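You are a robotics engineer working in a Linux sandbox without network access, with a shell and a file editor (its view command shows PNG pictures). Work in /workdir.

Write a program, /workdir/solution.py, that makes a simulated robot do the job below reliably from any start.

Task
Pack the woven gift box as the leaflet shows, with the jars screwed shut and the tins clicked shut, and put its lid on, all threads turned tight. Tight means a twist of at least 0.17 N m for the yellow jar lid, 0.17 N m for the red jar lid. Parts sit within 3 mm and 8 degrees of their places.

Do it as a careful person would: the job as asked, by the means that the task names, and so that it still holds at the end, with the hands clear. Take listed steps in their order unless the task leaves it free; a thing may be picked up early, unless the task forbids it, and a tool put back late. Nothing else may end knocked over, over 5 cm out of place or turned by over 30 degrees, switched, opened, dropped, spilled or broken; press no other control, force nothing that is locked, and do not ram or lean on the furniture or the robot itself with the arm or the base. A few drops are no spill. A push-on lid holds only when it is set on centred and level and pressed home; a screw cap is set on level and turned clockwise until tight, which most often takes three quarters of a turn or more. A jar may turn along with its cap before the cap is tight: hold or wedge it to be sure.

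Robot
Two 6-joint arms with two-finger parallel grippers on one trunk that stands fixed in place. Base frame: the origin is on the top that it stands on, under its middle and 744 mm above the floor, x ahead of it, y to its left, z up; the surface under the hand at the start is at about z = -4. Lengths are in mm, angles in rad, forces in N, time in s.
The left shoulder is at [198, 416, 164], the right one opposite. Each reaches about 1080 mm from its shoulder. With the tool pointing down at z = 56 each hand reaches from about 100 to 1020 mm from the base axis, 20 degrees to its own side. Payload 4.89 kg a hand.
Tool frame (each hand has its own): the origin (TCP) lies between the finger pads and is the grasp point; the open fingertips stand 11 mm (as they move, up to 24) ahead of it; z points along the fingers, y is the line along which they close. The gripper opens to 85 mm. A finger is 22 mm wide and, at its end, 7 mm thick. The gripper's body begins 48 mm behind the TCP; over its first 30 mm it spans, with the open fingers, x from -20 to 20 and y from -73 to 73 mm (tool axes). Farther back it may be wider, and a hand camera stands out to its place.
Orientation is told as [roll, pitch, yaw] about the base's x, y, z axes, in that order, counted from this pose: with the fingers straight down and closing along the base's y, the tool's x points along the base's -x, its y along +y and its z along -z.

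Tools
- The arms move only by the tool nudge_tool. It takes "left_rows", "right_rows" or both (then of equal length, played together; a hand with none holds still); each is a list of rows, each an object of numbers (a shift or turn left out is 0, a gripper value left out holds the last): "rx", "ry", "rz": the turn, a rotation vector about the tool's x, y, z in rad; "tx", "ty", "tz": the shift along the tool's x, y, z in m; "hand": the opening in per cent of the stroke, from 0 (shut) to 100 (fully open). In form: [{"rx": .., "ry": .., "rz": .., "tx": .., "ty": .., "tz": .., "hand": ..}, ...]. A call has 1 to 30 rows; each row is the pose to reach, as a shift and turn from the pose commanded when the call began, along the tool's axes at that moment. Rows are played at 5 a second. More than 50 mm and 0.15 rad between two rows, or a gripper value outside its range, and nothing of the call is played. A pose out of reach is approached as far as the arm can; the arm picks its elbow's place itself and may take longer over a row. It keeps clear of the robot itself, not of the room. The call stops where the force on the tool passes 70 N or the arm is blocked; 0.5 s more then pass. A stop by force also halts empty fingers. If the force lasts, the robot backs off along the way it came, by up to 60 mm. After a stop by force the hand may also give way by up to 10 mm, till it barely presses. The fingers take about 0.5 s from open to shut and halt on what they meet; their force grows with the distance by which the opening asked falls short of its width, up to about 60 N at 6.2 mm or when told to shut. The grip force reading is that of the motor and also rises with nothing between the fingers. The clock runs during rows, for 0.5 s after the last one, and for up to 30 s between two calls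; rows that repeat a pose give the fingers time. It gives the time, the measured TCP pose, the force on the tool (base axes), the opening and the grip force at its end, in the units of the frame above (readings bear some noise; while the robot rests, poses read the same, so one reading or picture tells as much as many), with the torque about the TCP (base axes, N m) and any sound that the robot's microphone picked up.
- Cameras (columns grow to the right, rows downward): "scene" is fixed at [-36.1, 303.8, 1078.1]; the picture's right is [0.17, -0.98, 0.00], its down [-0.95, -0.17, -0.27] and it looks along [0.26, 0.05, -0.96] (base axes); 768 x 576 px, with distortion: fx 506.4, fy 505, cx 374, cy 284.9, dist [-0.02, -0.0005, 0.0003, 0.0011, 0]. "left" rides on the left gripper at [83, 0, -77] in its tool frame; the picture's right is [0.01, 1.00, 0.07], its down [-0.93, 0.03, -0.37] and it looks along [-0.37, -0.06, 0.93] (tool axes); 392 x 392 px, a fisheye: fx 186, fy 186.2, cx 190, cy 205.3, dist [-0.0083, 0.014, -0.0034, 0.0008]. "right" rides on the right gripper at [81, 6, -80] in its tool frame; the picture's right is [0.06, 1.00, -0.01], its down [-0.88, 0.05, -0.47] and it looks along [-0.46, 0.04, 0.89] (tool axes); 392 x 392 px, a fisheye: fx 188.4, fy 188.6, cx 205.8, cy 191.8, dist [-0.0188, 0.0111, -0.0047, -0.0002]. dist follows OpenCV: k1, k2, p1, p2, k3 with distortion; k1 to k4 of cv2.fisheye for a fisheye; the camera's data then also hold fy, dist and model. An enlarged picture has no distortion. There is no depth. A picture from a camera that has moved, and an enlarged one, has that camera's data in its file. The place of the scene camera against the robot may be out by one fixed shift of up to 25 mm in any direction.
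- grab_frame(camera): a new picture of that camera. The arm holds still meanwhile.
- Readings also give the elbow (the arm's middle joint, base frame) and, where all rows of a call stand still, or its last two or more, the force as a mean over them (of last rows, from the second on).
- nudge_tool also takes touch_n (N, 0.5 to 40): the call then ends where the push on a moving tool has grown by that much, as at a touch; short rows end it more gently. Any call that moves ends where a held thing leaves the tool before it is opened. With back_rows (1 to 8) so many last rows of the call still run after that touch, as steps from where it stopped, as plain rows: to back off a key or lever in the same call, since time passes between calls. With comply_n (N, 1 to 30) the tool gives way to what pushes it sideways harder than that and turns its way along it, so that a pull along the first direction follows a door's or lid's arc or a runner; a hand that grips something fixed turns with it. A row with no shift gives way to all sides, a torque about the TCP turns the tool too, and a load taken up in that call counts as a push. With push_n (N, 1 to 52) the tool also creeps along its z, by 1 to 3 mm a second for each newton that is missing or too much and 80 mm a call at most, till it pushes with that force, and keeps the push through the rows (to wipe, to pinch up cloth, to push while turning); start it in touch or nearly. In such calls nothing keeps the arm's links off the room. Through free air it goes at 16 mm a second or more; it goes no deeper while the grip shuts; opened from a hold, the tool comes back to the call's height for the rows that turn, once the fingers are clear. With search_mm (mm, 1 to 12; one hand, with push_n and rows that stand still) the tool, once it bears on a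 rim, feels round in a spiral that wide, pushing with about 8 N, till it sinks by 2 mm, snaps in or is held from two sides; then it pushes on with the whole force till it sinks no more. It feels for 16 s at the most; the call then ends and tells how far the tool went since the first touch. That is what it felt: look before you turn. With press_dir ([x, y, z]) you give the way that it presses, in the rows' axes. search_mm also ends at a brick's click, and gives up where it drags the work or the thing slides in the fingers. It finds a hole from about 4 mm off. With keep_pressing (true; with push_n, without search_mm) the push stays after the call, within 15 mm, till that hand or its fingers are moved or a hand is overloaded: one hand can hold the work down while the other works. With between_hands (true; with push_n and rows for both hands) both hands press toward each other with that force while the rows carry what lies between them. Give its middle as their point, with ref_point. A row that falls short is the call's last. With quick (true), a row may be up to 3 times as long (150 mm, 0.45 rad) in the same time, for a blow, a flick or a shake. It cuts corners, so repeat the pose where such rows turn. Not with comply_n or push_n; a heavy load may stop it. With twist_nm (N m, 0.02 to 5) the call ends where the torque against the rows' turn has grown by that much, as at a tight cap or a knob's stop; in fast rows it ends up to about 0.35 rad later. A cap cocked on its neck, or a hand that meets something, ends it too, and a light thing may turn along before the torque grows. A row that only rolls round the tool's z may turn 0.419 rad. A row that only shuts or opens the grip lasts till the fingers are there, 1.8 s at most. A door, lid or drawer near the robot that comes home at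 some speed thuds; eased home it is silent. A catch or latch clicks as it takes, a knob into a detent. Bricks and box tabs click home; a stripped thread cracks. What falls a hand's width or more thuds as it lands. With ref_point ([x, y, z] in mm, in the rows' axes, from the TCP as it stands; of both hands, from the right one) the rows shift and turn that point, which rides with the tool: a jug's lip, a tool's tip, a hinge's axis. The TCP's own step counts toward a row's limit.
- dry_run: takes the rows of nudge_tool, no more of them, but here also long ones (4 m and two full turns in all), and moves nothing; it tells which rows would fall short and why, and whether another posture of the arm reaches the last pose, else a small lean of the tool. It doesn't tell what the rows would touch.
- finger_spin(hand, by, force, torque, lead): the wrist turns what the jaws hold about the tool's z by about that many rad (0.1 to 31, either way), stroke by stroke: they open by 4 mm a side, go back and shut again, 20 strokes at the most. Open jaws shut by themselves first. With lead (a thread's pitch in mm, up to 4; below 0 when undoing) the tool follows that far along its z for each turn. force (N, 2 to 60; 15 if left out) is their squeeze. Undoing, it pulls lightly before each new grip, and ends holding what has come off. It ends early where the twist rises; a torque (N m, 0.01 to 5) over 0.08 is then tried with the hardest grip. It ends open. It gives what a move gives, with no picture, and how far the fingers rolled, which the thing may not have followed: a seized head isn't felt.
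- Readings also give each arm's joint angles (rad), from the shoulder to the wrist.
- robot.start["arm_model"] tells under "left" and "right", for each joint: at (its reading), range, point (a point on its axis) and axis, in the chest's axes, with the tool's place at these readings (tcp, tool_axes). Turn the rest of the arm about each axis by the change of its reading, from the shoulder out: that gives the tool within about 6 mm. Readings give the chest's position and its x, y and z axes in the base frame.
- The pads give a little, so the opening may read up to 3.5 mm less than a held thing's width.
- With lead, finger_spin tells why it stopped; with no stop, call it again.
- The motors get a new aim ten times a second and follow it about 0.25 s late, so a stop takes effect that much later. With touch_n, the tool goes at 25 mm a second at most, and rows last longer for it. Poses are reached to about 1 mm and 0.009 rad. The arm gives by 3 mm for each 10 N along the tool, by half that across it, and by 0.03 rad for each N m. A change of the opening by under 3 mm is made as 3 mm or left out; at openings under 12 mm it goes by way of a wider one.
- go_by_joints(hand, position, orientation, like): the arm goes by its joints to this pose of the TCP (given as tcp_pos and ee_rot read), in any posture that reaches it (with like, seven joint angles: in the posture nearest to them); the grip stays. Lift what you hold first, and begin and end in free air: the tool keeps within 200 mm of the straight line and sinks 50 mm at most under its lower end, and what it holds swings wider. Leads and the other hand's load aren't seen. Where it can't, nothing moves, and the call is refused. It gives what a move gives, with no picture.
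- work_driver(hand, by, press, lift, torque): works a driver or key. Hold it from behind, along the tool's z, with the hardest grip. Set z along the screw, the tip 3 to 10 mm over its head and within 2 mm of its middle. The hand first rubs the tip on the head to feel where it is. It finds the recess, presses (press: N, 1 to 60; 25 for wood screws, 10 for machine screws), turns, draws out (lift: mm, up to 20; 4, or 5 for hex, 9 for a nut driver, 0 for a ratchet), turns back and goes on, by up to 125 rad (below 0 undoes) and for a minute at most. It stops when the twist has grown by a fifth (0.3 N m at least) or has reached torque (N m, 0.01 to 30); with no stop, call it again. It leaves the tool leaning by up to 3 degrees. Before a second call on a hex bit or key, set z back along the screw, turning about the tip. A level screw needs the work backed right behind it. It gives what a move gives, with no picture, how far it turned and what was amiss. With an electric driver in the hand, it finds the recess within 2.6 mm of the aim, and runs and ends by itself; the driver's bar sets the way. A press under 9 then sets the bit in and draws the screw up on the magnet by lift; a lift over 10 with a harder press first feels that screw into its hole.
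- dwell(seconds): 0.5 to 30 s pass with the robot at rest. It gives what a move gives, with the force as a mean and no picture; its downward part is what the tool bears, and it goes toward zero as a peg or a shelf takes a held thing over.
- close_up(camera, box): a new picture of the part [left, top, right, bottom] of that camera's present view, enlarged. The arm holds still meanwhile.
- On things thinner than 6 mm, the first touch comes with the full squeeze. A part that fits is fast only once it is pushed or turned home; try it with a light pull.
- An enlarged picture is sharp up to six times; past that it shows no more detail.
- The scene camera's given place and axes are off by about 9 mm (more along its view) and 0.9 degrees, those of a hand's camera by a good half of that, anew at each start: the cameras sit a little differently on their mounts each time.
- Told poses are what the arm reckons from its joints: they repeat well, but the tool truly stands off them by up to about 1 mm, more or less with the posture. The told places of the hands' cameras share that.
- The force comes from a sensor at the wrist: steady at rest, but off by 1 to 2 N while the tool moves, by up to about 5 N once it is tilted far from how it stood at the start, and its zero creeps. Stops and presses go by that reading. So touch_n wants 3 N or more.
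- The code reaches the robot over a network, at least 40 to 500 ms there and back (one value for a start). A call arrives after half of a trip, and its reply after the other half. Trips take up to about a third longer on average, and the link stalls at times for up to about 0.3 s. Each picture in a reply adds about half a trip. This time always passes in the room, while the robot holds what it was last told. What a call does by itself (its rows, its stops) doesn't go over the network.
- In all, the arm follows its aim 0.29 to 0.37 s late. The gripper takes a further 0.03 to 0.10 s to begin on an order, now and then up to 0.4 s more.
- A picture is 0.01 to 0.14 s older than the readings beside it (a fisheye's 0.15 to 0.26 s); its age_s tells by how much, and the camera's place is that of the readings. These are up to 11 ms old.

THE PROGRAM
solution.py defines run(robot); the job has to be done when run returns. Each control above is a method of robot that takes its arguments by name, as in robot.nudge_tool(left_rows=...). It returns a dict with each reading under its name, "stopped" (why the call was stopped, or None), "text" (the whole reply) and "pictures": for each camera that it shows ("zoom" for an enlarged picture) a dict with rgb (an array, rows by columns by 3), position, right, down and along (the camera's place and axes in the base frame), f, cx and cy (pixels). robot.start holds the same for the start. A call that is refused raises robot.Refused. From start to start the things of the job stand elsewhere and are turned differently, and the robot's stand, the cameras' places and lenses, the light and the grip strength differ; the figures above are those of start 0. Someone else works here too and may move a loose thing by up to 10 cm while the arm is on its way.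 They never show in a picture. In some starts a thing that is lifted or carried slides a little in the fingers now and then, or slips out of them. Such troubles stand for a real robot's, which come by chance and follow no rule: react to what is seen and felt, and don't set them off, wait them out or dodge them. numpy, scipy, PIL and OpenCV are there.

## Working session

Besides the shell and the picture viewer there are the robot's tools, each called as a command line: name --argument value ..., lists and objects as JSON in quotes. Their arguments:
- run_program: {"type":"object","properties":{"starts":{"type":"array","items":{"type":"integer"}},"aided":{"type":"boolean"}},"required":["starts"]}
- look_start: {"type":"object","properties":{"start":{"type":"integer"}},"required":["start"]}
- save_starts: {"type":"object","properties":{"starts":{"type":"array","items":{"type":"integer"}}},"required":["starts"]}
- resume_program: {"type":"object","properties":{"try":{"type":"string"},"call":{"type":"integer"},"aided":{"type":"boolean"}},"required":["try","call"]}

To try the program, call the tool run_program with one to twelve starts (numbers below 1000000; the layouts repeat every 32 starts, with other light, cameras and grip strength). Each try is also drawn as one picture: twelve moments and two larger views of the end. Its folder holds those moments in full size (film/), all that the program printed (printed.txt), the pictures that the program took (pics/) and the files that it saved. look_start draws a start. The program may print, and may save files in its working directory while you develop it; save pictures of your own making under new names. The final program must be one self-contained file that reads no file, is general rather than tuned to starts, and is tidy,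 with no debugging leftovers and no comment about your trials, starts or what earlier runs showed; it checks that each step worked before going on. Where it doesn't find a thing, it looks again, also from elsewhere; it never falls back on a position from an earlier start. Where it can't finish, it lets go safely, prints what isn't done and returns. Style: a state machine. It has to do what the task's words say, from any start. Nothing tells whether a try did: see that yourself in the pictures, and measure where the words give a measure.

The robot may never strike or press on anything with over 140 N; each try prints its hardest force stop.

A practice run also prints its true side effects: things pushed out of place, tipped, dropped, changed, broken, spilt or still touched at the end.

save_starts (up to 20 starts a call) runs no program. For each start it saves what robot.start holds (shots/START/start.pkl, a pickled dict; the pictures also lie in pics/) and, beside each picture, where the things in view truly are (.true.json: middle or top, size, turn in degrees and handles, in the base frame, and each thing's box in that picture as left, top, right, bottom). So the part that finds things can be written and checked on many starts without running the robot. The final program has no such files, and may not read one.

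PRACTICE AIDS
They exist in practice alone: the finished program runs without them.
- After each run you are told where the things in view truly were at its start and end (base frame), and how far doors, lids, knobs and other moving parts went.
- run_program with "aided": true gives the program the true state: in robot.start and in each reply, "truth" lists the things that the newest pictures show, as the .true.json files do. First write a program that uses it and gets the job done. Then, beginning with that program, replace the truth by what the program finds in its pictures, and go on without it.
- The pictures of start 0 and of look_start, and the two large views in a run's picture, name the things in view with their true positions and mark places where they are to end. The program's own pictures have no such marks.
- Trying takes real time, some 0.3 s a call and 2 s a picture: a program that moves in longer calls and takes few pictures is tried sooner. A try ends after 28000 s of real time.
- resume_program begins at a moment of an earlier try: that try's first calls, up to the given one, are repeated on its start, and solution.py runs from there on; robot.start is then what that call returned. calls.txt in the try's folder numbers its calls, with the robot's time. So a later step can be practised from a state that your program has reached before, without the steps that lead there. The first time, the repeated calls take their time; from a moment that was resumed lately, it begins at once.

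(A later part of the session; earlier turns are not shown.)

```bash
cd /workdir && wc -l dev/src/*.py && ls runs | tail -30
```

```text
   149 dev/src/10_head.py
   516 dev/src/20_arms.py
   197 dev/src/30_camera.py
   148 dev/src/40_edges.py
   247 dev/src/50_things.py
   132 dev/src/60_finder.py
   277 dev/src/70_bench.py
   163 dev/src/80_grasps.py
   213 dev/src/85_hold.py
   301 dev/src/90_packer.py
  2343 total
020_start11
020_start12
020_start13
020_start14
020_start15
020_start4
020_start5
020_start6
020_start7
020_start8
020_start9
021_start9
022_start16
022_start5
023_start11
023_start16
024_start16
024_start17
024_start18
024_start19
024_start20
024_start22
024_start3
024_start5
025_start16
025_start17
025_start18
025_start19
025_start20
025_start22
```

```bash
cd /workdir && cat dev/src/70_bench.py
```

```text
# ---------------------------------------------------------------- keeping track of the table

SURVEY = {       # x, y, z, yaw and lean of the tool; together the pictures cover the work area
    "right": [(450, -250, 280, 0.0, 0), (370, -300, 280, -1.6, 0.2), (230, -130, 260, 3.1, 0),
              (420, -80, 260, 1.6, 0.2), (380, 260, 260, 1.5, 0), (170, 190, 260, 2.4, 0.15),
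              (110, 170, 260, 1.7, 0.1), (330, 40, 260, 3.1, -0.25)],
    "left": [(20, 790, 280, -2.4, 0.1), (180, 800, 280, 3.0, 0.2), (400, 760, 280, 1.5, 0),
             (430, 520, 300, 0.3, 0), (410, 560, 260, 3.0, 0.2), (400, 330, 260, 2.0, 0),
             (440, 300, 260, 0.2, -0.1), (420, 60, 260, -1.2, 0.2), (200, 130, 260, -2.8, 0),
             (330, 60, 260, 0, 0.2)]}
SWEEP = [(-2.5, 0, 0), (-1.9, 0.3, 20), (-1.25, 0, 40), (-0.6, -0.3, 30), (0, 0, 0),
         (0.6, 0.3, 0), (1.25, 0, 40), (1.9, -0.3, 30), (2.5, 0, 0)]       # yaw, lean and rise
UNSEEN_ROOM = [Block.standing([0, 0], 0, 3000, 3000, 90), Block.standing([1600, 0], 0, 1000, 3000, 900)]
LEAST_SCORE, LEAST_DIVIDER_SCORE, LEAST_SUPPORT = 0.11, 0.27, 0.42


class Bench:
    """What is known of the things on the table, and the ways of looking at them."""

    def __init__(self, rig):
        self.rig = rig
        self.cameras = {arm: Camera(rig, arm) for arm in rig.arms}
        self.things = all_things()
        self.box, self.leaflet = self.things["box"], self.things["leaflet"]
        self.holder = self.things["divider holder"]
        self.dividers = [thing for thing in self.things.values() if thing.shape in DIVIDERS]
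        self.table = -4.0
        self.ground = None
        self.own_part = None          # the outline of the table's part that the job's things stand on
        self.held = None
        self.measured_by = None       # the arm that last measured the box
        self.overview = {}
        self.calibrated = []
        rig.obstacles = self.obstacles

    def standing(self, ignore=()):
        return [thing for thing in self.things.values()
                if thing.pose and thing is not self.held and thing not in ignore and not thing.merged]

    def contents(self):
        return [thing for thing in self.standing() if thing.near_place]

    def packing(self):
        return [self.box] + self.contents()

    def obstacles(self, ignore):
        if not self.leaflet.pose:
            return UNSEEN_ROOM
        sheet = self.leaflet.pose
        wall = Block.standing(self.leaflet.points([0, 170, 0]) + 500 * sheet.rot[:, 1], sheet.bearing,
                              3000, 500, 900)
        return ([Block.standing([0, 0], 0, 3000, 3000, self.table), wall]
                + [block for thing in self.standing(ignore) for block in thing.blocks])

    def note(self, thing, pose):
        """Takes down a new pose; what is in the box moves with it."""
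        if thing is self.box and thing.pose:
            for content in self.contents():
                content.pose = pose @ thing.pose.inverse() @ content.pose
        thing.pose = pose

    def go(self, arm, goal, **how):
        """Travels low with a load or over a short way, else high over whatever else stands about."""
        far = self.held is None and norm((goal.pos - arm.aim.pos)[:2]) > 300
        self.rig.travel(arm, goal, CRUISE if far else 0.0, **how)

    def park(self, arm):
        parks = [park for park in self.rig.parks(arm) if abs(park.pos[1]) > 450]
        self.rig.travel(arm, parks[0], CRUISE)

    def view(self, arm, subject, place, yaw, **how):
        self.go(arm, self.cameras[arm].viewpoint(subject, place, yaw), rest=3, **how)

    def photo(self, arm, thing, margin=14.0):
        return self.cameras[arm].zoom(thing.points(thing.shape.corners(margin)), thing is self.held)

    # -- finding

    def survey(self, attempt):
        """Takes pictures of the whole work area, from both hands."""
        rise = 20.0 * (attempt % 4)
        for arm in reversed(self.rig.arms):
            camera, pictures = self.cameras[arm], []
            for x, y, z, yaw, lean in SURVEY[arm.side]:
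                try:
                    self.rig.travel(arm, Pose.down([x, y, z + rise], yaw + rise / 60, lean), CRUISE, rest=3)
                except Slipped:
                    raise
                except Setback:
                    continue
                pictures.append(camera.frame())
            self.overview[arm] = pictures
            if arm not in self.calibrated:
                calibrate(camera, pictures)

    def look_round(self, arm, centre, height, radius, count, field=None):
        """Pictures from all round a spot, enlarged to this half width if one is given."""
        pictures, camera, yaw = [], self.cameras[arm], arm.pose.yaw
        for angle in yaw + np.arange(count) * 2 * np.pi / count:
            self.view(arm, centre, at_height(centre, height) + radius * heading(angle), yaw)
            if field:
                picture = camera.zoom(at_height(centre, self.table + 40) + ring(field, 0).points)
            else:
                picture = camera.frame()
            pictures.append(self.ground.balance(picture))
        return pictures

    def candidates(self, pictures, thing, area, fallen):
        """Where these pictures may show the thing, with scores."""
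        ignore, step, feet = [thing], 4.0, [self.table]
        if thing in self.dividers:
            ignore, step, feet = [thing, self.holder], 1.0, [self.table, self.table + 4.5]
        elif thing is self.box:
            ignore += self.contents()
        elif thing.shape.half[0] < 30:
            ignore += [self.box] + self.dividers
        stances = (0, 1) if fallen and thing.shape in LYING else (0,)
        unsure = 0.05 if thing is self.leaflet or not self.calibrated else 0.0
        for tips, foot in itertools.product(stances, feet):
            for score, seen in sightings(pictures, thing.stand_in(tips), self.standing(ignore),
                                         area, step, foot, unsure):
                guess = replace(thing, pose=seen.pose @ thing.stance(tips), scale=seen.scale)
                score *= 0.5 ** sum(norm((guess.pose.pos - spot)[:2]) < 10 for spot in thing.refuted)
                if score > (LEAST_DIVIDER_SCORE if thing in self.dividers else LEAST_SCORE):
                    yield score, guess

    def find(self, pictures, thing, centre, reach, fallen=False):
        """Takes down the likeliest place of a thing within reach of a centre."""
        def weight(found):
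            return found[0] * np.exp(-(norm(found[1].pose.pos[:2] - centre[:2]) / reach) ** 2)

        area = np.clip(centre[:2] + [[-reach], [reach]], *WORK_AREA)
        _, guess = max(self.candidates(pictures, thing, area, fallen), key=weight, default=(0, None))
        if guess:
            self.note(thing, guess.pose)
            thing.scale = guess.scale
        return bool(guess)

    def take_stock(self, things, fallen=False):
        """Finds things in the survey's pictures; True if all were found."""
        pictures, found = sum(self.overview.values(), []), True
        self.ground = Ground(pictures, self.table)
        for thing in things:
            centre = self.box.pose.pos if self.box.pose else WORK_AREA.mean(0)
            found &= self.find(pictures, thing, centre, 500 if thing is self.holder else 1000, fallen)
        return found

    def find_dividers(self, arm, centre):
        """Looks closely round a spot for the dividers that are not yet in the box."""
        pictures = self.look_round(arm, centre, self.table + 290, 45, 3, field=170)
        loose = [thing for thing in self.dividers if not thing.packed and thing is not self.held]
        for thing in loose:
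            thing.pose = None
        for thing in loose:
            self.find(pictures, thing, centre, 190)

    def search(self, arm, thing, attempt):
        """Looks for a thing round where it was last seen; on later attempts all over the table."""
        if thing in self.dividers:
            if attempt > 1:
                self.survey(attempt)
                self.take_stock([self.holder])
            last = (attempt < 2 and thing.pose or self.holder.pose or self.box.pose).pos
            self.find_dividers(arm, last + 50 * min(attempt, 3) * heading(2.4 * attempt))
            return bool(thing.pose)
        if attempt > 1 or not thing.pose:
            self.survey(attempt + 1)
            return self.take_stock([thing], fallen=attempt > 0)
        last = thing.pose.pos
        pictures = self.look_round(arm, last, self.table + 280 + 50 * attempt, 80 + 30 * attempt, 5)
        return self.find(pictures, thing, last, 230 + 110 * attempt, fallen=True)

    # -- measuring

    def sweep(self, arm):
        """Calibrates a camera by turning it over the box; the first time also sizes the box."""
        def poses(spot):
            facing = arm.mirror * arm.polar(Pose.down(spot, 0))[0]
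            wanted = [Pose.down(spot + rise * UP, facing + yaw, lean) for yaw, lean, rise in SWEEP]
            return [pose for pose, gap in zip(wanted, self.rig.own_gaps(arm, wanted)) if gap > 20]

        camera, box, frames, zooms = self.cameras[arm], self.box, [], []
        shifts = sorted(lattice(np.array([100, 0, 0]), np.array([0, 100, 0]), 50), key=norm)
        for pose in max((poses(box.pose.pos + shift + 155 * UP) for shift in shifts), key=len):
            self.go(arm, pose, rest=3)
            frames.append(camera.frame())
            zooms.append(self.photo(arm, box, 25))
        calibrate(camera, self.overview[arm] + frames + zooms)
        fit = fit_edges(zooms, BOX.edges, box.pose, box.scale,
                        freedoms((2, 2, 2), (0, 0, 0.02), 0 if self.calibrated else 0.02),
                        (2.5, 1.5, 0.8, 0.6), screens=self.screens(box))
        if fit.weakest < LEAST_SUPPORT:
            raise Missing(box)
        self.note(box, fit.pose)
        if not self.calibrated:
            self.table = fit.pose.pos[2]
            for thing in self.things.values():
                if thing is not self.leaflet:
                    thing.scale, thing.pose = fit.scale, thing.pose and thing.pose.at_height(self.table)
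        self.calibrated.append(arm)

    def screens(self, thing):
        """The blocks that may hide parts of a thing."""
        through = [thing, self.leaflet] + ([self.box] + self.dividers if thing in self.dividers else [])
        return [block for other in self.standing(through) if norm(other.pose.pos - thing.pose.pos) < 220
                for block in other.blocks]

    def measure(self, pictures, thing, doubt=10.0):
        """Takes a thing's pose from close pictures; it has to be within doubt of the last one."""
        tips, axis = thing.pose.tips, thing.pose.rot[:, 2]
        seen, screens = thing.stand_in(tips), self.screens(thing)
        shape, pose = seen.shape, seen.pose.at_height(self.table) if tips else seen.pose
        spins = np.arange(-4, 5) / max(shape.half) if shape.period else [0.0]
        shifts = lattice(doubt * pose.rot[:, 0], doubt * pose.rot[:, 1], 0.6)
        pose = search_edges(pictures, shape.edges, pose, thing.scale, shifts,
                            [spin * UP for spin in spins], 0.5, screens)
        free = freedoms((2, 2, 0.3 * (len(pictures) > 1 and not tips)), (0, 0, 0.03 * bool(shape.period)))
        fit = fit_edges(pictures, shape.edges, pose, thing.scale, free, (1.0, 0.7, 0.6), screens=screens)
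        if min(fit.support, fit.weakest + 0.1) < LEAST_SUPPORT:
            raise Missing(thing)
        loose = thing.shape not in (BOX, *DIVIDERS) and not thing.near_place
        seen.pose = fit.pose.at_height(self.table) if loose and fit.pose.pos[2] < self.table + 3 else fit.pose
        if tips == 1 and thing.shape in TALL_SHAPES and not top_is_ahead(pictures, seen):
            seen.pose = seen.pose.turned(np.pi)
        if shape in CAPS:
            tips = 2 * is_hollow(pictures, seen)
        self.note(thing, seen.pose @ thing.stance(tips))
        thing.refuted.clear()
        if thing.pose.rot[:, 2] @ axis < 0:
            raise Setback(f"the {thing.name} is the other way up")

    def inspect(self, arm, things, yaw, height, beyond=0.0):
        """Measures things from two sides, with the camera this high and this far past them."""
        subject = np.mean([thing.summit for thing in things], 0)
        pictures = {thing: [] for thing in things}
        for side in (-1, 1):
            place = at_height(subject, height) + beyond * heading(yaw)
            self.view(arm, subject, place + 38 * side * heading(yaw + np.pi / 2), yaw)
            for thing in things:
                pictures[thing].append(self.photo(arm, thing))
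        for thing in things:
            self.measure(pictures[thing], thing)
        if self.box in things:
            self.measured_by = arm

    # -- the leaflet

    def read_leaflet(self, arm):
        """The colour that the leaflet's picture of the filled box shows in each cell."""
        leaflet, camera = self.leaflet, self.cameras[arm]
        spots = np.array(list(DRAWN_CELLS.values()), float)

        def on_sheet(points):
            return leaflet.points(SHEET.to_base(points))

        self.view(arm, on_sheet(spots.mean(0)), on_sheet([40, 250, 250]), leaflet.pose.bearing + np.pi / 2)
        fit = fit_edges([camera.frame()], LEAFLET.edges, leaflet.pose, leaflet.scale,
                        freedoms((5, 5, 2), (0, 0, 0.02)), (10, 5, 3), 0.8)
        if fit.support < LEAST_SUPPORT:
            raise Missing(leaflet)
        leaflet.pose = fit.pose
        picture = camera.zoom(on_sheet(spots.mean(0) + ring(55, 0).points))

        def shades(points):
            return picture.pick(picture.shades, picture.project(on_sheet(points)))

        paper = np.median(shades(spots.mean(0) + ring(42, 0).points), 0)
        shifts = lattice(np.array([5, 0, 0]), np.array([0, 5, 0]), 1.0)
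        dots = shifts[:, None, None] + spots[:, None] + ring(2.5, 0, count=10).points
        suits = np.stack([tint.match(shades(dots) - paper).mean(-1) for tint in INKS.values()], -1)
        suit = max(suits, key=lambda table: table[linear_sum_assignment(-table)].sum())
        cells, inks = linear_sum_assignment(-suit)
        if np.sort(suit[cells, inks])[1] < 0.4:
            raise Setback("the leaflet could not be read")
        return {list(INKS)[ink]: list(DRAWN_CELLS)[cell] for cell, ink in zip(cells, inks)}
```

```bash
cd /workdir && cat dev/src/50_things.py dev/src/60_finder.py
```

```text
# ---------------------------------------------------------------- the things

class Tint(namedtuple("Tint", "hue vividness lightness")):
    """Ranges of colour, taken against the table's grey; the hue is in degrees."""

    def match(self, colours):
        hue = np.degrees(np.arctan2(colours[..., 2], colours[..., 1]))
        hue = wrap(hue - np.mean(self.hue), 360) + np.mean(self.hue)
        values = hue, norm(colours[..., 1:]), colours[..., 0]
        return np.exp(-sum(((value - np.clip(value, *limits)) / soft) ** 2
                           for value, limits, soft in zip(values, self, (8, 0.06, 0.12))))


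class Mixed(tuple):
    """Any of several tints."""

    def match(self, colours):
        return np.max([tint.match(colours) for tint in self], 0)


WOOD = Tint((55, 82), (0.28, 0.8), (-0.9, 0.45))
PALE_WOOD = Tint((57, 85), (0.2, 0.7), (-0.15, 0.55))
DARK_WOOD = Tint((30, 75), (0.2, 0.6), (-0.9, -0.05))
PAPER = Tint((-180, 180), (0.0, 0.13), (0.25, 1.5))
LABEL = Tint((-180, 180), (0.0, 0.25), (0.2, 1.5))


@dataclass(frozen=True, eq=False)
class Shape:
    """A kind of thing at scale 1, with its origin in the middle of its foot."""
    half: tuple
    height: float
    period: float             # the turn after which it looks the same; 0 if it is round
    top: tuple                # half sizes and height of the coloured patch seen from above
    edges: Edges
    mark: Edges = None        # where a second colour shows, such as a label's
    width: float = 0.0        # between the fingers
    depth: float = 0.0        # of the fingertips under its highest point
    squeeze: float = 0.0      # by which the opening asked falls short of its width
    hold_at: tuple = (0,)     # how far from its middle it may be taken, the best first

    def corners(self, margin=0.0):
        signs = np.array(list(itertools.product((-1, 1), (-1, 1), (0, 1))))
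        return signs * [self.half[0] + margin, self.half[1] + margin, self.height]

    def balls(self):
        """Balls that cover it while it is carried."""
        radius = np.clip(0.45 * min(self.half), 5, 16)
        extents = np.maximum(np.r_[self.half, self.top[2] / 2] - 0.8 * radius, 0)
        axes = [np.linspace(-e, e, 1 + int(np.ceil(1.3 * e / radius))) for e in extents]
        return np.array(list(itertools.product(*axes, [radius]))) + [0, 0, self.top[2] / 2, 0]

    def turns(self):
        """The turns that leave it as it is."""
        return np.arange(0, 2 * np.pi - 0.01, self.period or np.pi / 12)

    @property
    def margin(self):
        return min(0.3 * min(self.top[:2]) + 1, 10)

    def outline(self, margin):
        """Points that far outside the rim of the top patch, as many on each side."""
        half_x, half_y, z = self.top
        if not self.period:
            return ring(half_x + margin, z).points
        along = np.clip(0.06 * half_x / abs(margin), 1, 4) * margin
        return (sides(0, half_x + along, 0.6 * half_y, z, count=24)
                + sides(1, half_y + margin, 0.85 * half_x, z, count=24)).points


SIDE_ON = 1.8
FLOOR, RIM, LEDGE = 4.0, 50.0, 34.5
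CELL = np.array([57.0, 28.4])


def divider(half, hold_at):
    edges = sides(1, 1.5, half - 4, 42, 1, count=24) + sides(0, half, 0.8, 41.5, count=6)
    return Shape((half, 1.5), 42, np.pi, (half, 1.5, 42), edges, None, 3, 16, 9, hold_at)


def cap(radius, top, below=None):
    edges = ring(radius, top - 1, slope=-0.2) + ring(radius, top - 15, slope=SIDE_ON)
    half = radius if below is None else below.half[0]
    return Shape((half, half), top, 0, (radius, radius, top), edges, None, 2 * radius, 10, 8)


def hoops(radius, offsets):
    """Rings round a cylinder that lies along x."""
    first, *others = (ring(radius, offset, slope=np.pi / 2) for offset in offsets)
    return sum(others, first).placed(Pose.tipped(radius * UP, 0, 1), 1)


def roller(radius, half, *seams):
    """A lying cylinder with a coloured band between these seams at either end."""
    edges = sides(1, radius, 0.9 * seams[0], radius, count=20) + hoops(radius, np.outer((1, -1), seams).flat)
    return Shape((half, radius), 2 * radius, np.pi, (half, 0.95 * radius, 1.5 * radius), edges,
                 hoops(radius, np.multiply((1, -1), seams[0] - 2.5)))


BOX = Shape((94.1, 65.5), RIM, np.pi, (90, 62, 45), rectangle(83.7, 55.2, RIM, -1))
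WOVEN_LID = Shape((94.6, 66), 84, np.pi, (93, 65, 62), rectangle(92.4, 64.2, 62),
                  ring(6, 83, count=12), 25, 14, 25)
LONG_DIVIDER, SHORT_DIVIDER = divider(83, (0, 14, -14)), divider(54.5, (24, 35, 16))
DIVIDERS = (LONG_DIVIDER, SHORT_DIVIDER)
HOLDER = Shape((46, 46), 19, np.pi / 2, (48, 48, 22), rectangle(45, 45, 19))
JAR = Shape((22, 22), 72, 0, (20, 20, 58),
            ring(21, 54.7) + ring(22, 48, slope=SIDE_ON) + ring(22, 12, slope=SIDE_ON),
            ring(22, 45.7, slope=1.95) + ring(22, 14.2, slope=1.95), 34.6, 10.5, 4)
TIN = Shape((21, 21), 72, 0, (15, 15, 64),
            ring(17.9, 72, 1) + ring(17.1, 72, -1) + ring(21, 62.5, 1, -0.9, 24)
            + ring(21.1, 56.5, slope=SIDE_ON) + ring(21.1, 3, slope=SIDE_ON),
            ring(21, 52.7, slope=1.95) + ring(21, 6, slope=1.95), 37, 10.5, 4)
JAR_LID, TIN_LID = cap(20.5, 15), cap(21, 15)
SHUT_JAR, SHUT_TIN = cap(20.5, 76, JAR), cap(21, 76, TIN)
CARTON = Shape((20, 20), 75, np.pi / 2, (20, 20, 75),
               rectangle(20, 20, 75) + rectangle(20, 20, 0, slope=SIDE_ON), None, 40, 12, 2.2)
TALL_SHAPES, CAPS = (JAR, TIN, CARTON), (JAR_LID, TIN_LID)
LYING = {         # what a fallen thing looks like, and how far from its foot the middle of that is
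    JAR: (roller(22, 27.5, 18, 13.7), 30),
    TIN: (roller(21.1, 27, 26.7), 30),
    JAR_LID: (roller(20.5, 7.5, 7.5), 7.5),
    TIN_LID: (roller(21, 7.5, 7.5), 7.5),
    CARTON: (Shape((37.5, 20), 40, np.pi, (37.5, 20, 40),
                   rectangle(37.5, 20, 40) + rectangle(37.5, 20, 0, slope=SIDE_ON),
                   sides(0, 31, 14, 40)), 37.5)}

SHEET = Pose(np.array([-101.2, -21.7, 6.0]), turn([np.pi / 3, 0, 0]))
LEAFLET = Shape((49, 17), 75, 2 * np.pi, (49, 34, 43.5),
                rectangle(49.2, 34.3, 0, -1).placed(SHEET @ Pose.upright([101.2, 43.3, 0]), 1)
                + rectangle(210, 149, 0, 1).placed(SHEET @ Pose.upright([0, 149, 0]), 1),
                (sides(0, 178, 30, 0) + sides(0, 25, 30, 0)).placed(SHEET @ Pose.upright([0, 45, 0]), 1))
DRAWN_CELLS = {       # where the picture of the filled box shows the top of what is in each cell
    (-1, -1): (29, 136, 0), (0, -1): (46, 139.5, 0), (1, -1): (63.5, 124.5, 0),
    (-1, 1): (37, 148, 0), (0, 1): (54.5, 152, 0), (1, 1): (72, 137, 0)}
INKS = {"yellow": Tint((60, 95), (0.25, 1.0), (-0.6, 0.0)),
        "red": Tint((5, 45), (0.18, 1.0), (-0.8, -0.1)),
        "green": Tint((125, 185), (0.12, 1.0), (-0.8, -0.1)),
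        "blue": Tint((-145, -95), (0.15, 1.0), (-0.8, -0.1)),
        "purple": Tint((-75, -25), (0.2, 1.0), (-1.4, -0.3)),
        "white": Tint((-180, 180), (0.0, 0.12), (-0.4, 0.1))}


@dataclass(eq=False)
class Thing:
    name: str
    shape: Shape
    tint: Tint
    mark_tint: Tint = None
    pose: Pose = None
    scale: float = 1.0
    host: object = None       # what it goes into or onto
    seat: Pose = None         # its place there, at scale 1
    packed: bool = False
    refuted: list = field(default_factory=list)      # places where a close look did not find it
    failed: list = field(default_factory=list)       # grasps that did not work out

    def points(self, local):
        return self.pose.to_base(np.asarray(local) * self.scale)

    @property
    def summit(self):
        corners = self.points(self.shape.corners())
        return at_height(corners.mean(0), corners[:, 2].max())

    def stance(self, tips):
        """Its pose against its stand-in's."""
        if tips == 1:
            return Pose.tipped(self.scale * np.array([-LYING[self.shape][1], 0, self.shape.half[0]]), 0, 1)
        return Pose.tipped(self.scale * self.shape.height * tips / 2 * UP, 0, tips)

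    def stand_in(self, tips):
        """An upright thing that looks as this one does when it is tipped so many times."""
        pose = self.pose and self.pose @ self.stance(tips).inverse()
        if tips != 1:
            return replace(self, pose=pose)
        colour = self.mark_tint or self.tint
        return replace(self, pose=pose, shape=LYING[self.shape][0], mark_tint=colour,
                       tint=self.tint if self.shape in CAPS else Mixed((self.tint, colour, LABEL)))

    @property
    def width(self):
        return self.shape.width * self.scale

    @property
    def place(self):
        """The pose in which it is to end."""
        return self.host.pose @ Pose(self.seat.pos * self.scale, self.seat.rot)

    @property
    def merged(self):
        """Whether it is a lid that has become part of its vessel."""
        return bool(self.host) and self.host.shape in (SHUT_JAR, SHUT_TIN)

    def misplacement(self):
        """How far it is from its place: sideways, upward and in yaw."""
        miss = self.pose.pos - self.place.pos
        yaw = self.shape.period and wrap(self.pose.bearing - self.place.bearing, self.shape.period)
        return norm(miss[:2]), miss[2], abs(yaw)

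    @property
    def near_place(self):
        return bool(self.host and self.pose and self.host.pose) and self.misplacement()[0] < 12

    def block(self, half_x, half_y, height):
        return Block.standing(self.pose.pos, self.pose.bearing, self.scale * half_x, self.scale * half_y,
                              self.pose.pos[2] + self.scale * height, not self.shape.period)

    @property
    def blocks(self):
        if self.shape is BOX:
            return [self.block(*BOX.half, LEDGE), self.block(88, 59.5, RIM)]
        if self.shape is WOVEN_LID:
            return [self.block(*WOVEN_LID.half, 62), self.block(13, 13, WOVEN_LID.height)]
        if self.shape is LEAFLET:
            stand = Pose(self.points(SHEET.to_base([0, 149, -100])), self.pose.rot @ SHEET.rot)
            return [Block(stand, self.scale * np.array([212, 152, 102]))]
        if self.pose.tips:
            half = self.scale * np.r_[self.shape.half, self.shape.height / 2]
            return [Block(self.pose.ahead(half[2]), half, not self.shape.period)]
        return [self.block(*self.shape.half, self.shape.height)]


def all_things():
    return {thing.name: thing for thing in (
        Thing("woven lid", WOVEN_LID, WOOD, DARK_WOOD),
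        Thing("box", BOX, WOOD),
        Thing("leaflet", LEAFLET, WOOD, PAPER),
        Thing("yellow jar", JAR, Tint((58, 80), (0.62, 1.6), (-0.6, 0.15)),
              Tint((62, 90), (0.45, 1.5), (-0.8, 0.1))),
        Thing("red jar", JAR, Tint((60, 78), (0.33, 0.58), (-0.22, 0.3)),
              Tint((5, 45), (0.3, 1.3), (-1.2, -0.1))),
        Thing("green tin", TIN, Tint((60, 82), (0.25, 0.55), (-0.52, 0.15)),
              Tint((125, 185), (0.15, 0.7), (-1.2, -0.1))),
        Thing("blue tin", TIN, Tint((45, 70), (0.22, 0.55), (-0.55, 0.1)),
              Tint((-135, -100), (0.16, 0.9), (-1.2, -0.1))),
        Thing("yellow lid", JAR_LID, Tint((65, 90), (0.54, 1.8), (-0.4, 0.4))),
        Thing("red lid", JAR_LID, Tint((8, 48), (0.45, 1.3), (-0.85, 0.1))),
        Thing("green lid", TIN_LID, Tint((140, 177), (0.21, 0.7), (-0.85, 0.1))),
        Thing("blue lid", TIN_LID, Tint((-132, -104), (0.28, 0.9), (-0.85, 0.2))),
        Thing("purple carton", CARTON, Tint((-68, -32), (0.24, 0.7), (-0.7, 0.15))),
        Thing("white carton", CARTON, PAPER),
        Thing("divider holder", HOLDER, DARK_WOOD),
        Thing("long divider", LONG_DIVIDER, PALE_WOOD),
        Thing("first short divider", SHORT_DIVIDER, PALE_WOOD),
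        Thing("second short divider", SHORT_DIVIDER, PALE_WOOD))}


# ---------------------------------------------------------------- finding things in pictures

WORK_AREA = np.array([[-110.0, -450.0], [700.0, 980.0]])


def colours(pictures, points, facing=None):
    """For each picture the shades at these points, masked where it does not show them well."""
    found = []
    for picture in pictures:
        pixels, sight = picture.project(points), unit(picture.pose.pos - points)
        shown = picture.shows(pixels) & (sight[..., 2] > 0.5)
        if facing is not None:
            shown &= (sight * facing).sum(-1) > 0
        found.append(np.ma.array(picture.pick(picture.shades, pixels) - picture.cast,
                                 mask=np.repeat(~shown[..., None], 3, -1)))
    return np.ma.stack(found)


def grid(area, step, z):
    xs, ys = (np.arange(low, high, step) for low, high in np.transpose(area))
    return np.stack(np.meshgrid(xs, ys, [z], indexing="ij"), -1)[:, :, 0]


class Ground:
    """The shades all over the table, by which each picture's colour cast is taken out."""

    STEP = 8.0

    def __init__(self, pictures, z):
        self.points = grid(WORK_AREA, self.STEP, z)
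        seen = colours(pictures, self.points)
        casts = np.zeros((len(pictures), 1, 1, 3))
        for _ in range(4):
            self.shades = np.ma.median(seen - casts, 0)
            casts = np.ma.median(seen - self.shades, (1, 2), keepdims=True).filled(0)
        ahead = norm(self.points[..., :2] - [280, 150]) < 280
        samples = self.shades[ahead].compressed().reshape(-1, 3)
        grey = np.median(samples, 0)
        for _ in range(8):
            grey = np.average(samples, 0, np.exp(-norm((samples - grey) / [0.3, 0.05, 0.05]) ** 2))
        self.shades -= grey
        for picture in pictures:
            self.balance(picture)

    @cached_property
    def bare(self):
        """Where nothing but the table's grey was seen."""
        return norm(self.shades.filled(9) / [0.5, 0.12, 0.12]) < 1

    def balance(self, picture):
        change = (colours([picture], self.points)[0] - self.shades)[self.bare]
        picture.cast = picture.cast + np.ma.median(change, 0).filled(0)
        return picture


def likeness(pictures, thing):
    """How well the colours at the thing's pose suit it, from 0 to 1."""
    shape = thing.shape
    inside = thing.points(shape.outline(-shape.margin))
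    seen = colours(pictures, inside).compressed().reshape(-1, 3)
    score = thing.tint.match(seen).sum() / (len(seen) + 1)
    if shape.mark is not None:
        mark = shape.mark.placed(thing.pose, thing.scale)
        seen = colours(pictures, mark.points, mark.facing).compressed().reshape(-1, 3)
        score *= min(1.0, 3 * (thing.mark_tint.match(seen).sum() + 0.5) / (len(seen) + 3))
    return score


def top_is_ahead(pictures, lying):
    """Whether the front half of a lying thing's label bears more ink; the bold print is near the top."""
    def ink(side):
        label = hoops(lying.shape.half[1], side * np.arange(2, 12, 0.5)).placed(lying.pose, lying.scale)
        seen = colours(pictures, label.points, label.facing - 0.3 * UP)
        value = seen[..., 0] + 0.7 * norm(seen[..., 1:])
        return value.std() - value.mean()

    return bool(ink(1) > ink(-1))


def is_hollow(pictures, lid):
    """Whether a cap shows its inside, which is darker than its rim."""
    rim, inside = (colours(pictures, lid.points(lid.shape.outline(-inset)))[..., 0] for inset in (1.2, 3.5))
    return bool(np.ma.median(rim - inside) > 0.11)


def patches(pictures, thing, area, step, foot):
    """Poses at which a patch of the thing's colour and outline stands out, the clearest first."""
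    shape, half = thing.shape, np.array(thing.shape.top[:2])
    points = grid(area, step, foot + shape.top[2] * thing.scale)
    seen = colours(pictures, points)
    shown = ~seen.mask[..., 0]
    share = ((thing.tint.match(seen.data) * shown).sum(0) / (shown.sum(0) + 0.3)).astype(np.float32)
    margin = shape.margin
    yaws = np.arange(0, min(shape.period, np.pi) or 1e-9, 1.5 * margin / half.max())
    reach = int((norm(half) + 4 * margin) * thing.scale / step) + 2
    scores = []
    for yaw in yaws:
        kernel = np.zeros((2 * reach + 1,) * 2, np.float32)
        for side, weight in ((-margin, 1.0), (1.5 * margin, -0.7)):
            cells = np.rint(shape.outline(side) @ turn(UP * yaw).T * thing.scale / step).astype(int)
            np.add.at(kernel, (cells[:, 0] + reach, cells[:, 1] + reach), weight / len(cells))
        scores.append(cv2.filter2D(share, -1, kernel, borderType=cv2.BORDER_CONSTANT))
    best, yaw = np.max(scores, 0), yaws[np.argmax(scores, 0)] - np.pi
    peaks = (best == ndimage.maximum_filter(best, int((half.min() + 20) / step))) & (best > 0.2)
    order = np.argsort(-best[peaks])
    return [(score, Pose.upright(at_height(point, foot), yaw))
            for score, point, yaw in zip(best[peaks][order], points[peaks][order], yaw[peaks][order])]


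def sightings(pictures, thing, others, area, step, foot, unsure=0.0):
    """Places where the thing may stand, clear of the others, with their scores; the best first."""
    found = []
    size = norm(thing.shape.edges.points[:, :2]).max()
    free = freedoms((step, step, 2 if unsure or step < 2 else 0.5), (0, 0, 0.1 * bool(thing.shape.period)), unsure)
    for score, pose in patches(pictures, thing, area, step, foot):
        middle = np.r_[pose.pos + 12 * UP, 0.6 * min(thing.shape.half)]
        if any(other.blocks[0].gaps(middle) < 0 for other in others):
            continue
        near = sorted((p for p in pictures if p.shows(p.project(pose.pos[None] + 30 * UP))[0]),
                      key=lambda p: norm(p.pose.pos - pose.pos))[:6] or pictures
        if size < 50:
            pose = search_edges(near, thing.shape.edges, pose, thing.scale,
                                lattice(*(12 * np.eye(3)[:2]), 1.5), [0 * UP], 1.2)
        reaches = np.geomspace(step + (0.02 + unsure) * size, 0.6 * step, 4)
        fit = fit_edges(near, thing.shape.edges, pose, thing.scale, free, reaches, 0.15 + 0.15 * step)
        guess = replace(thing, pose=fit.pose, scale=fit.scale)
        found.append((np.sqrt(score * likeness(near, guess)) * fit.support, guess))
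        if len(found) == 8:
            break
    return sorted(found, key=lambda item: -item[0])
```

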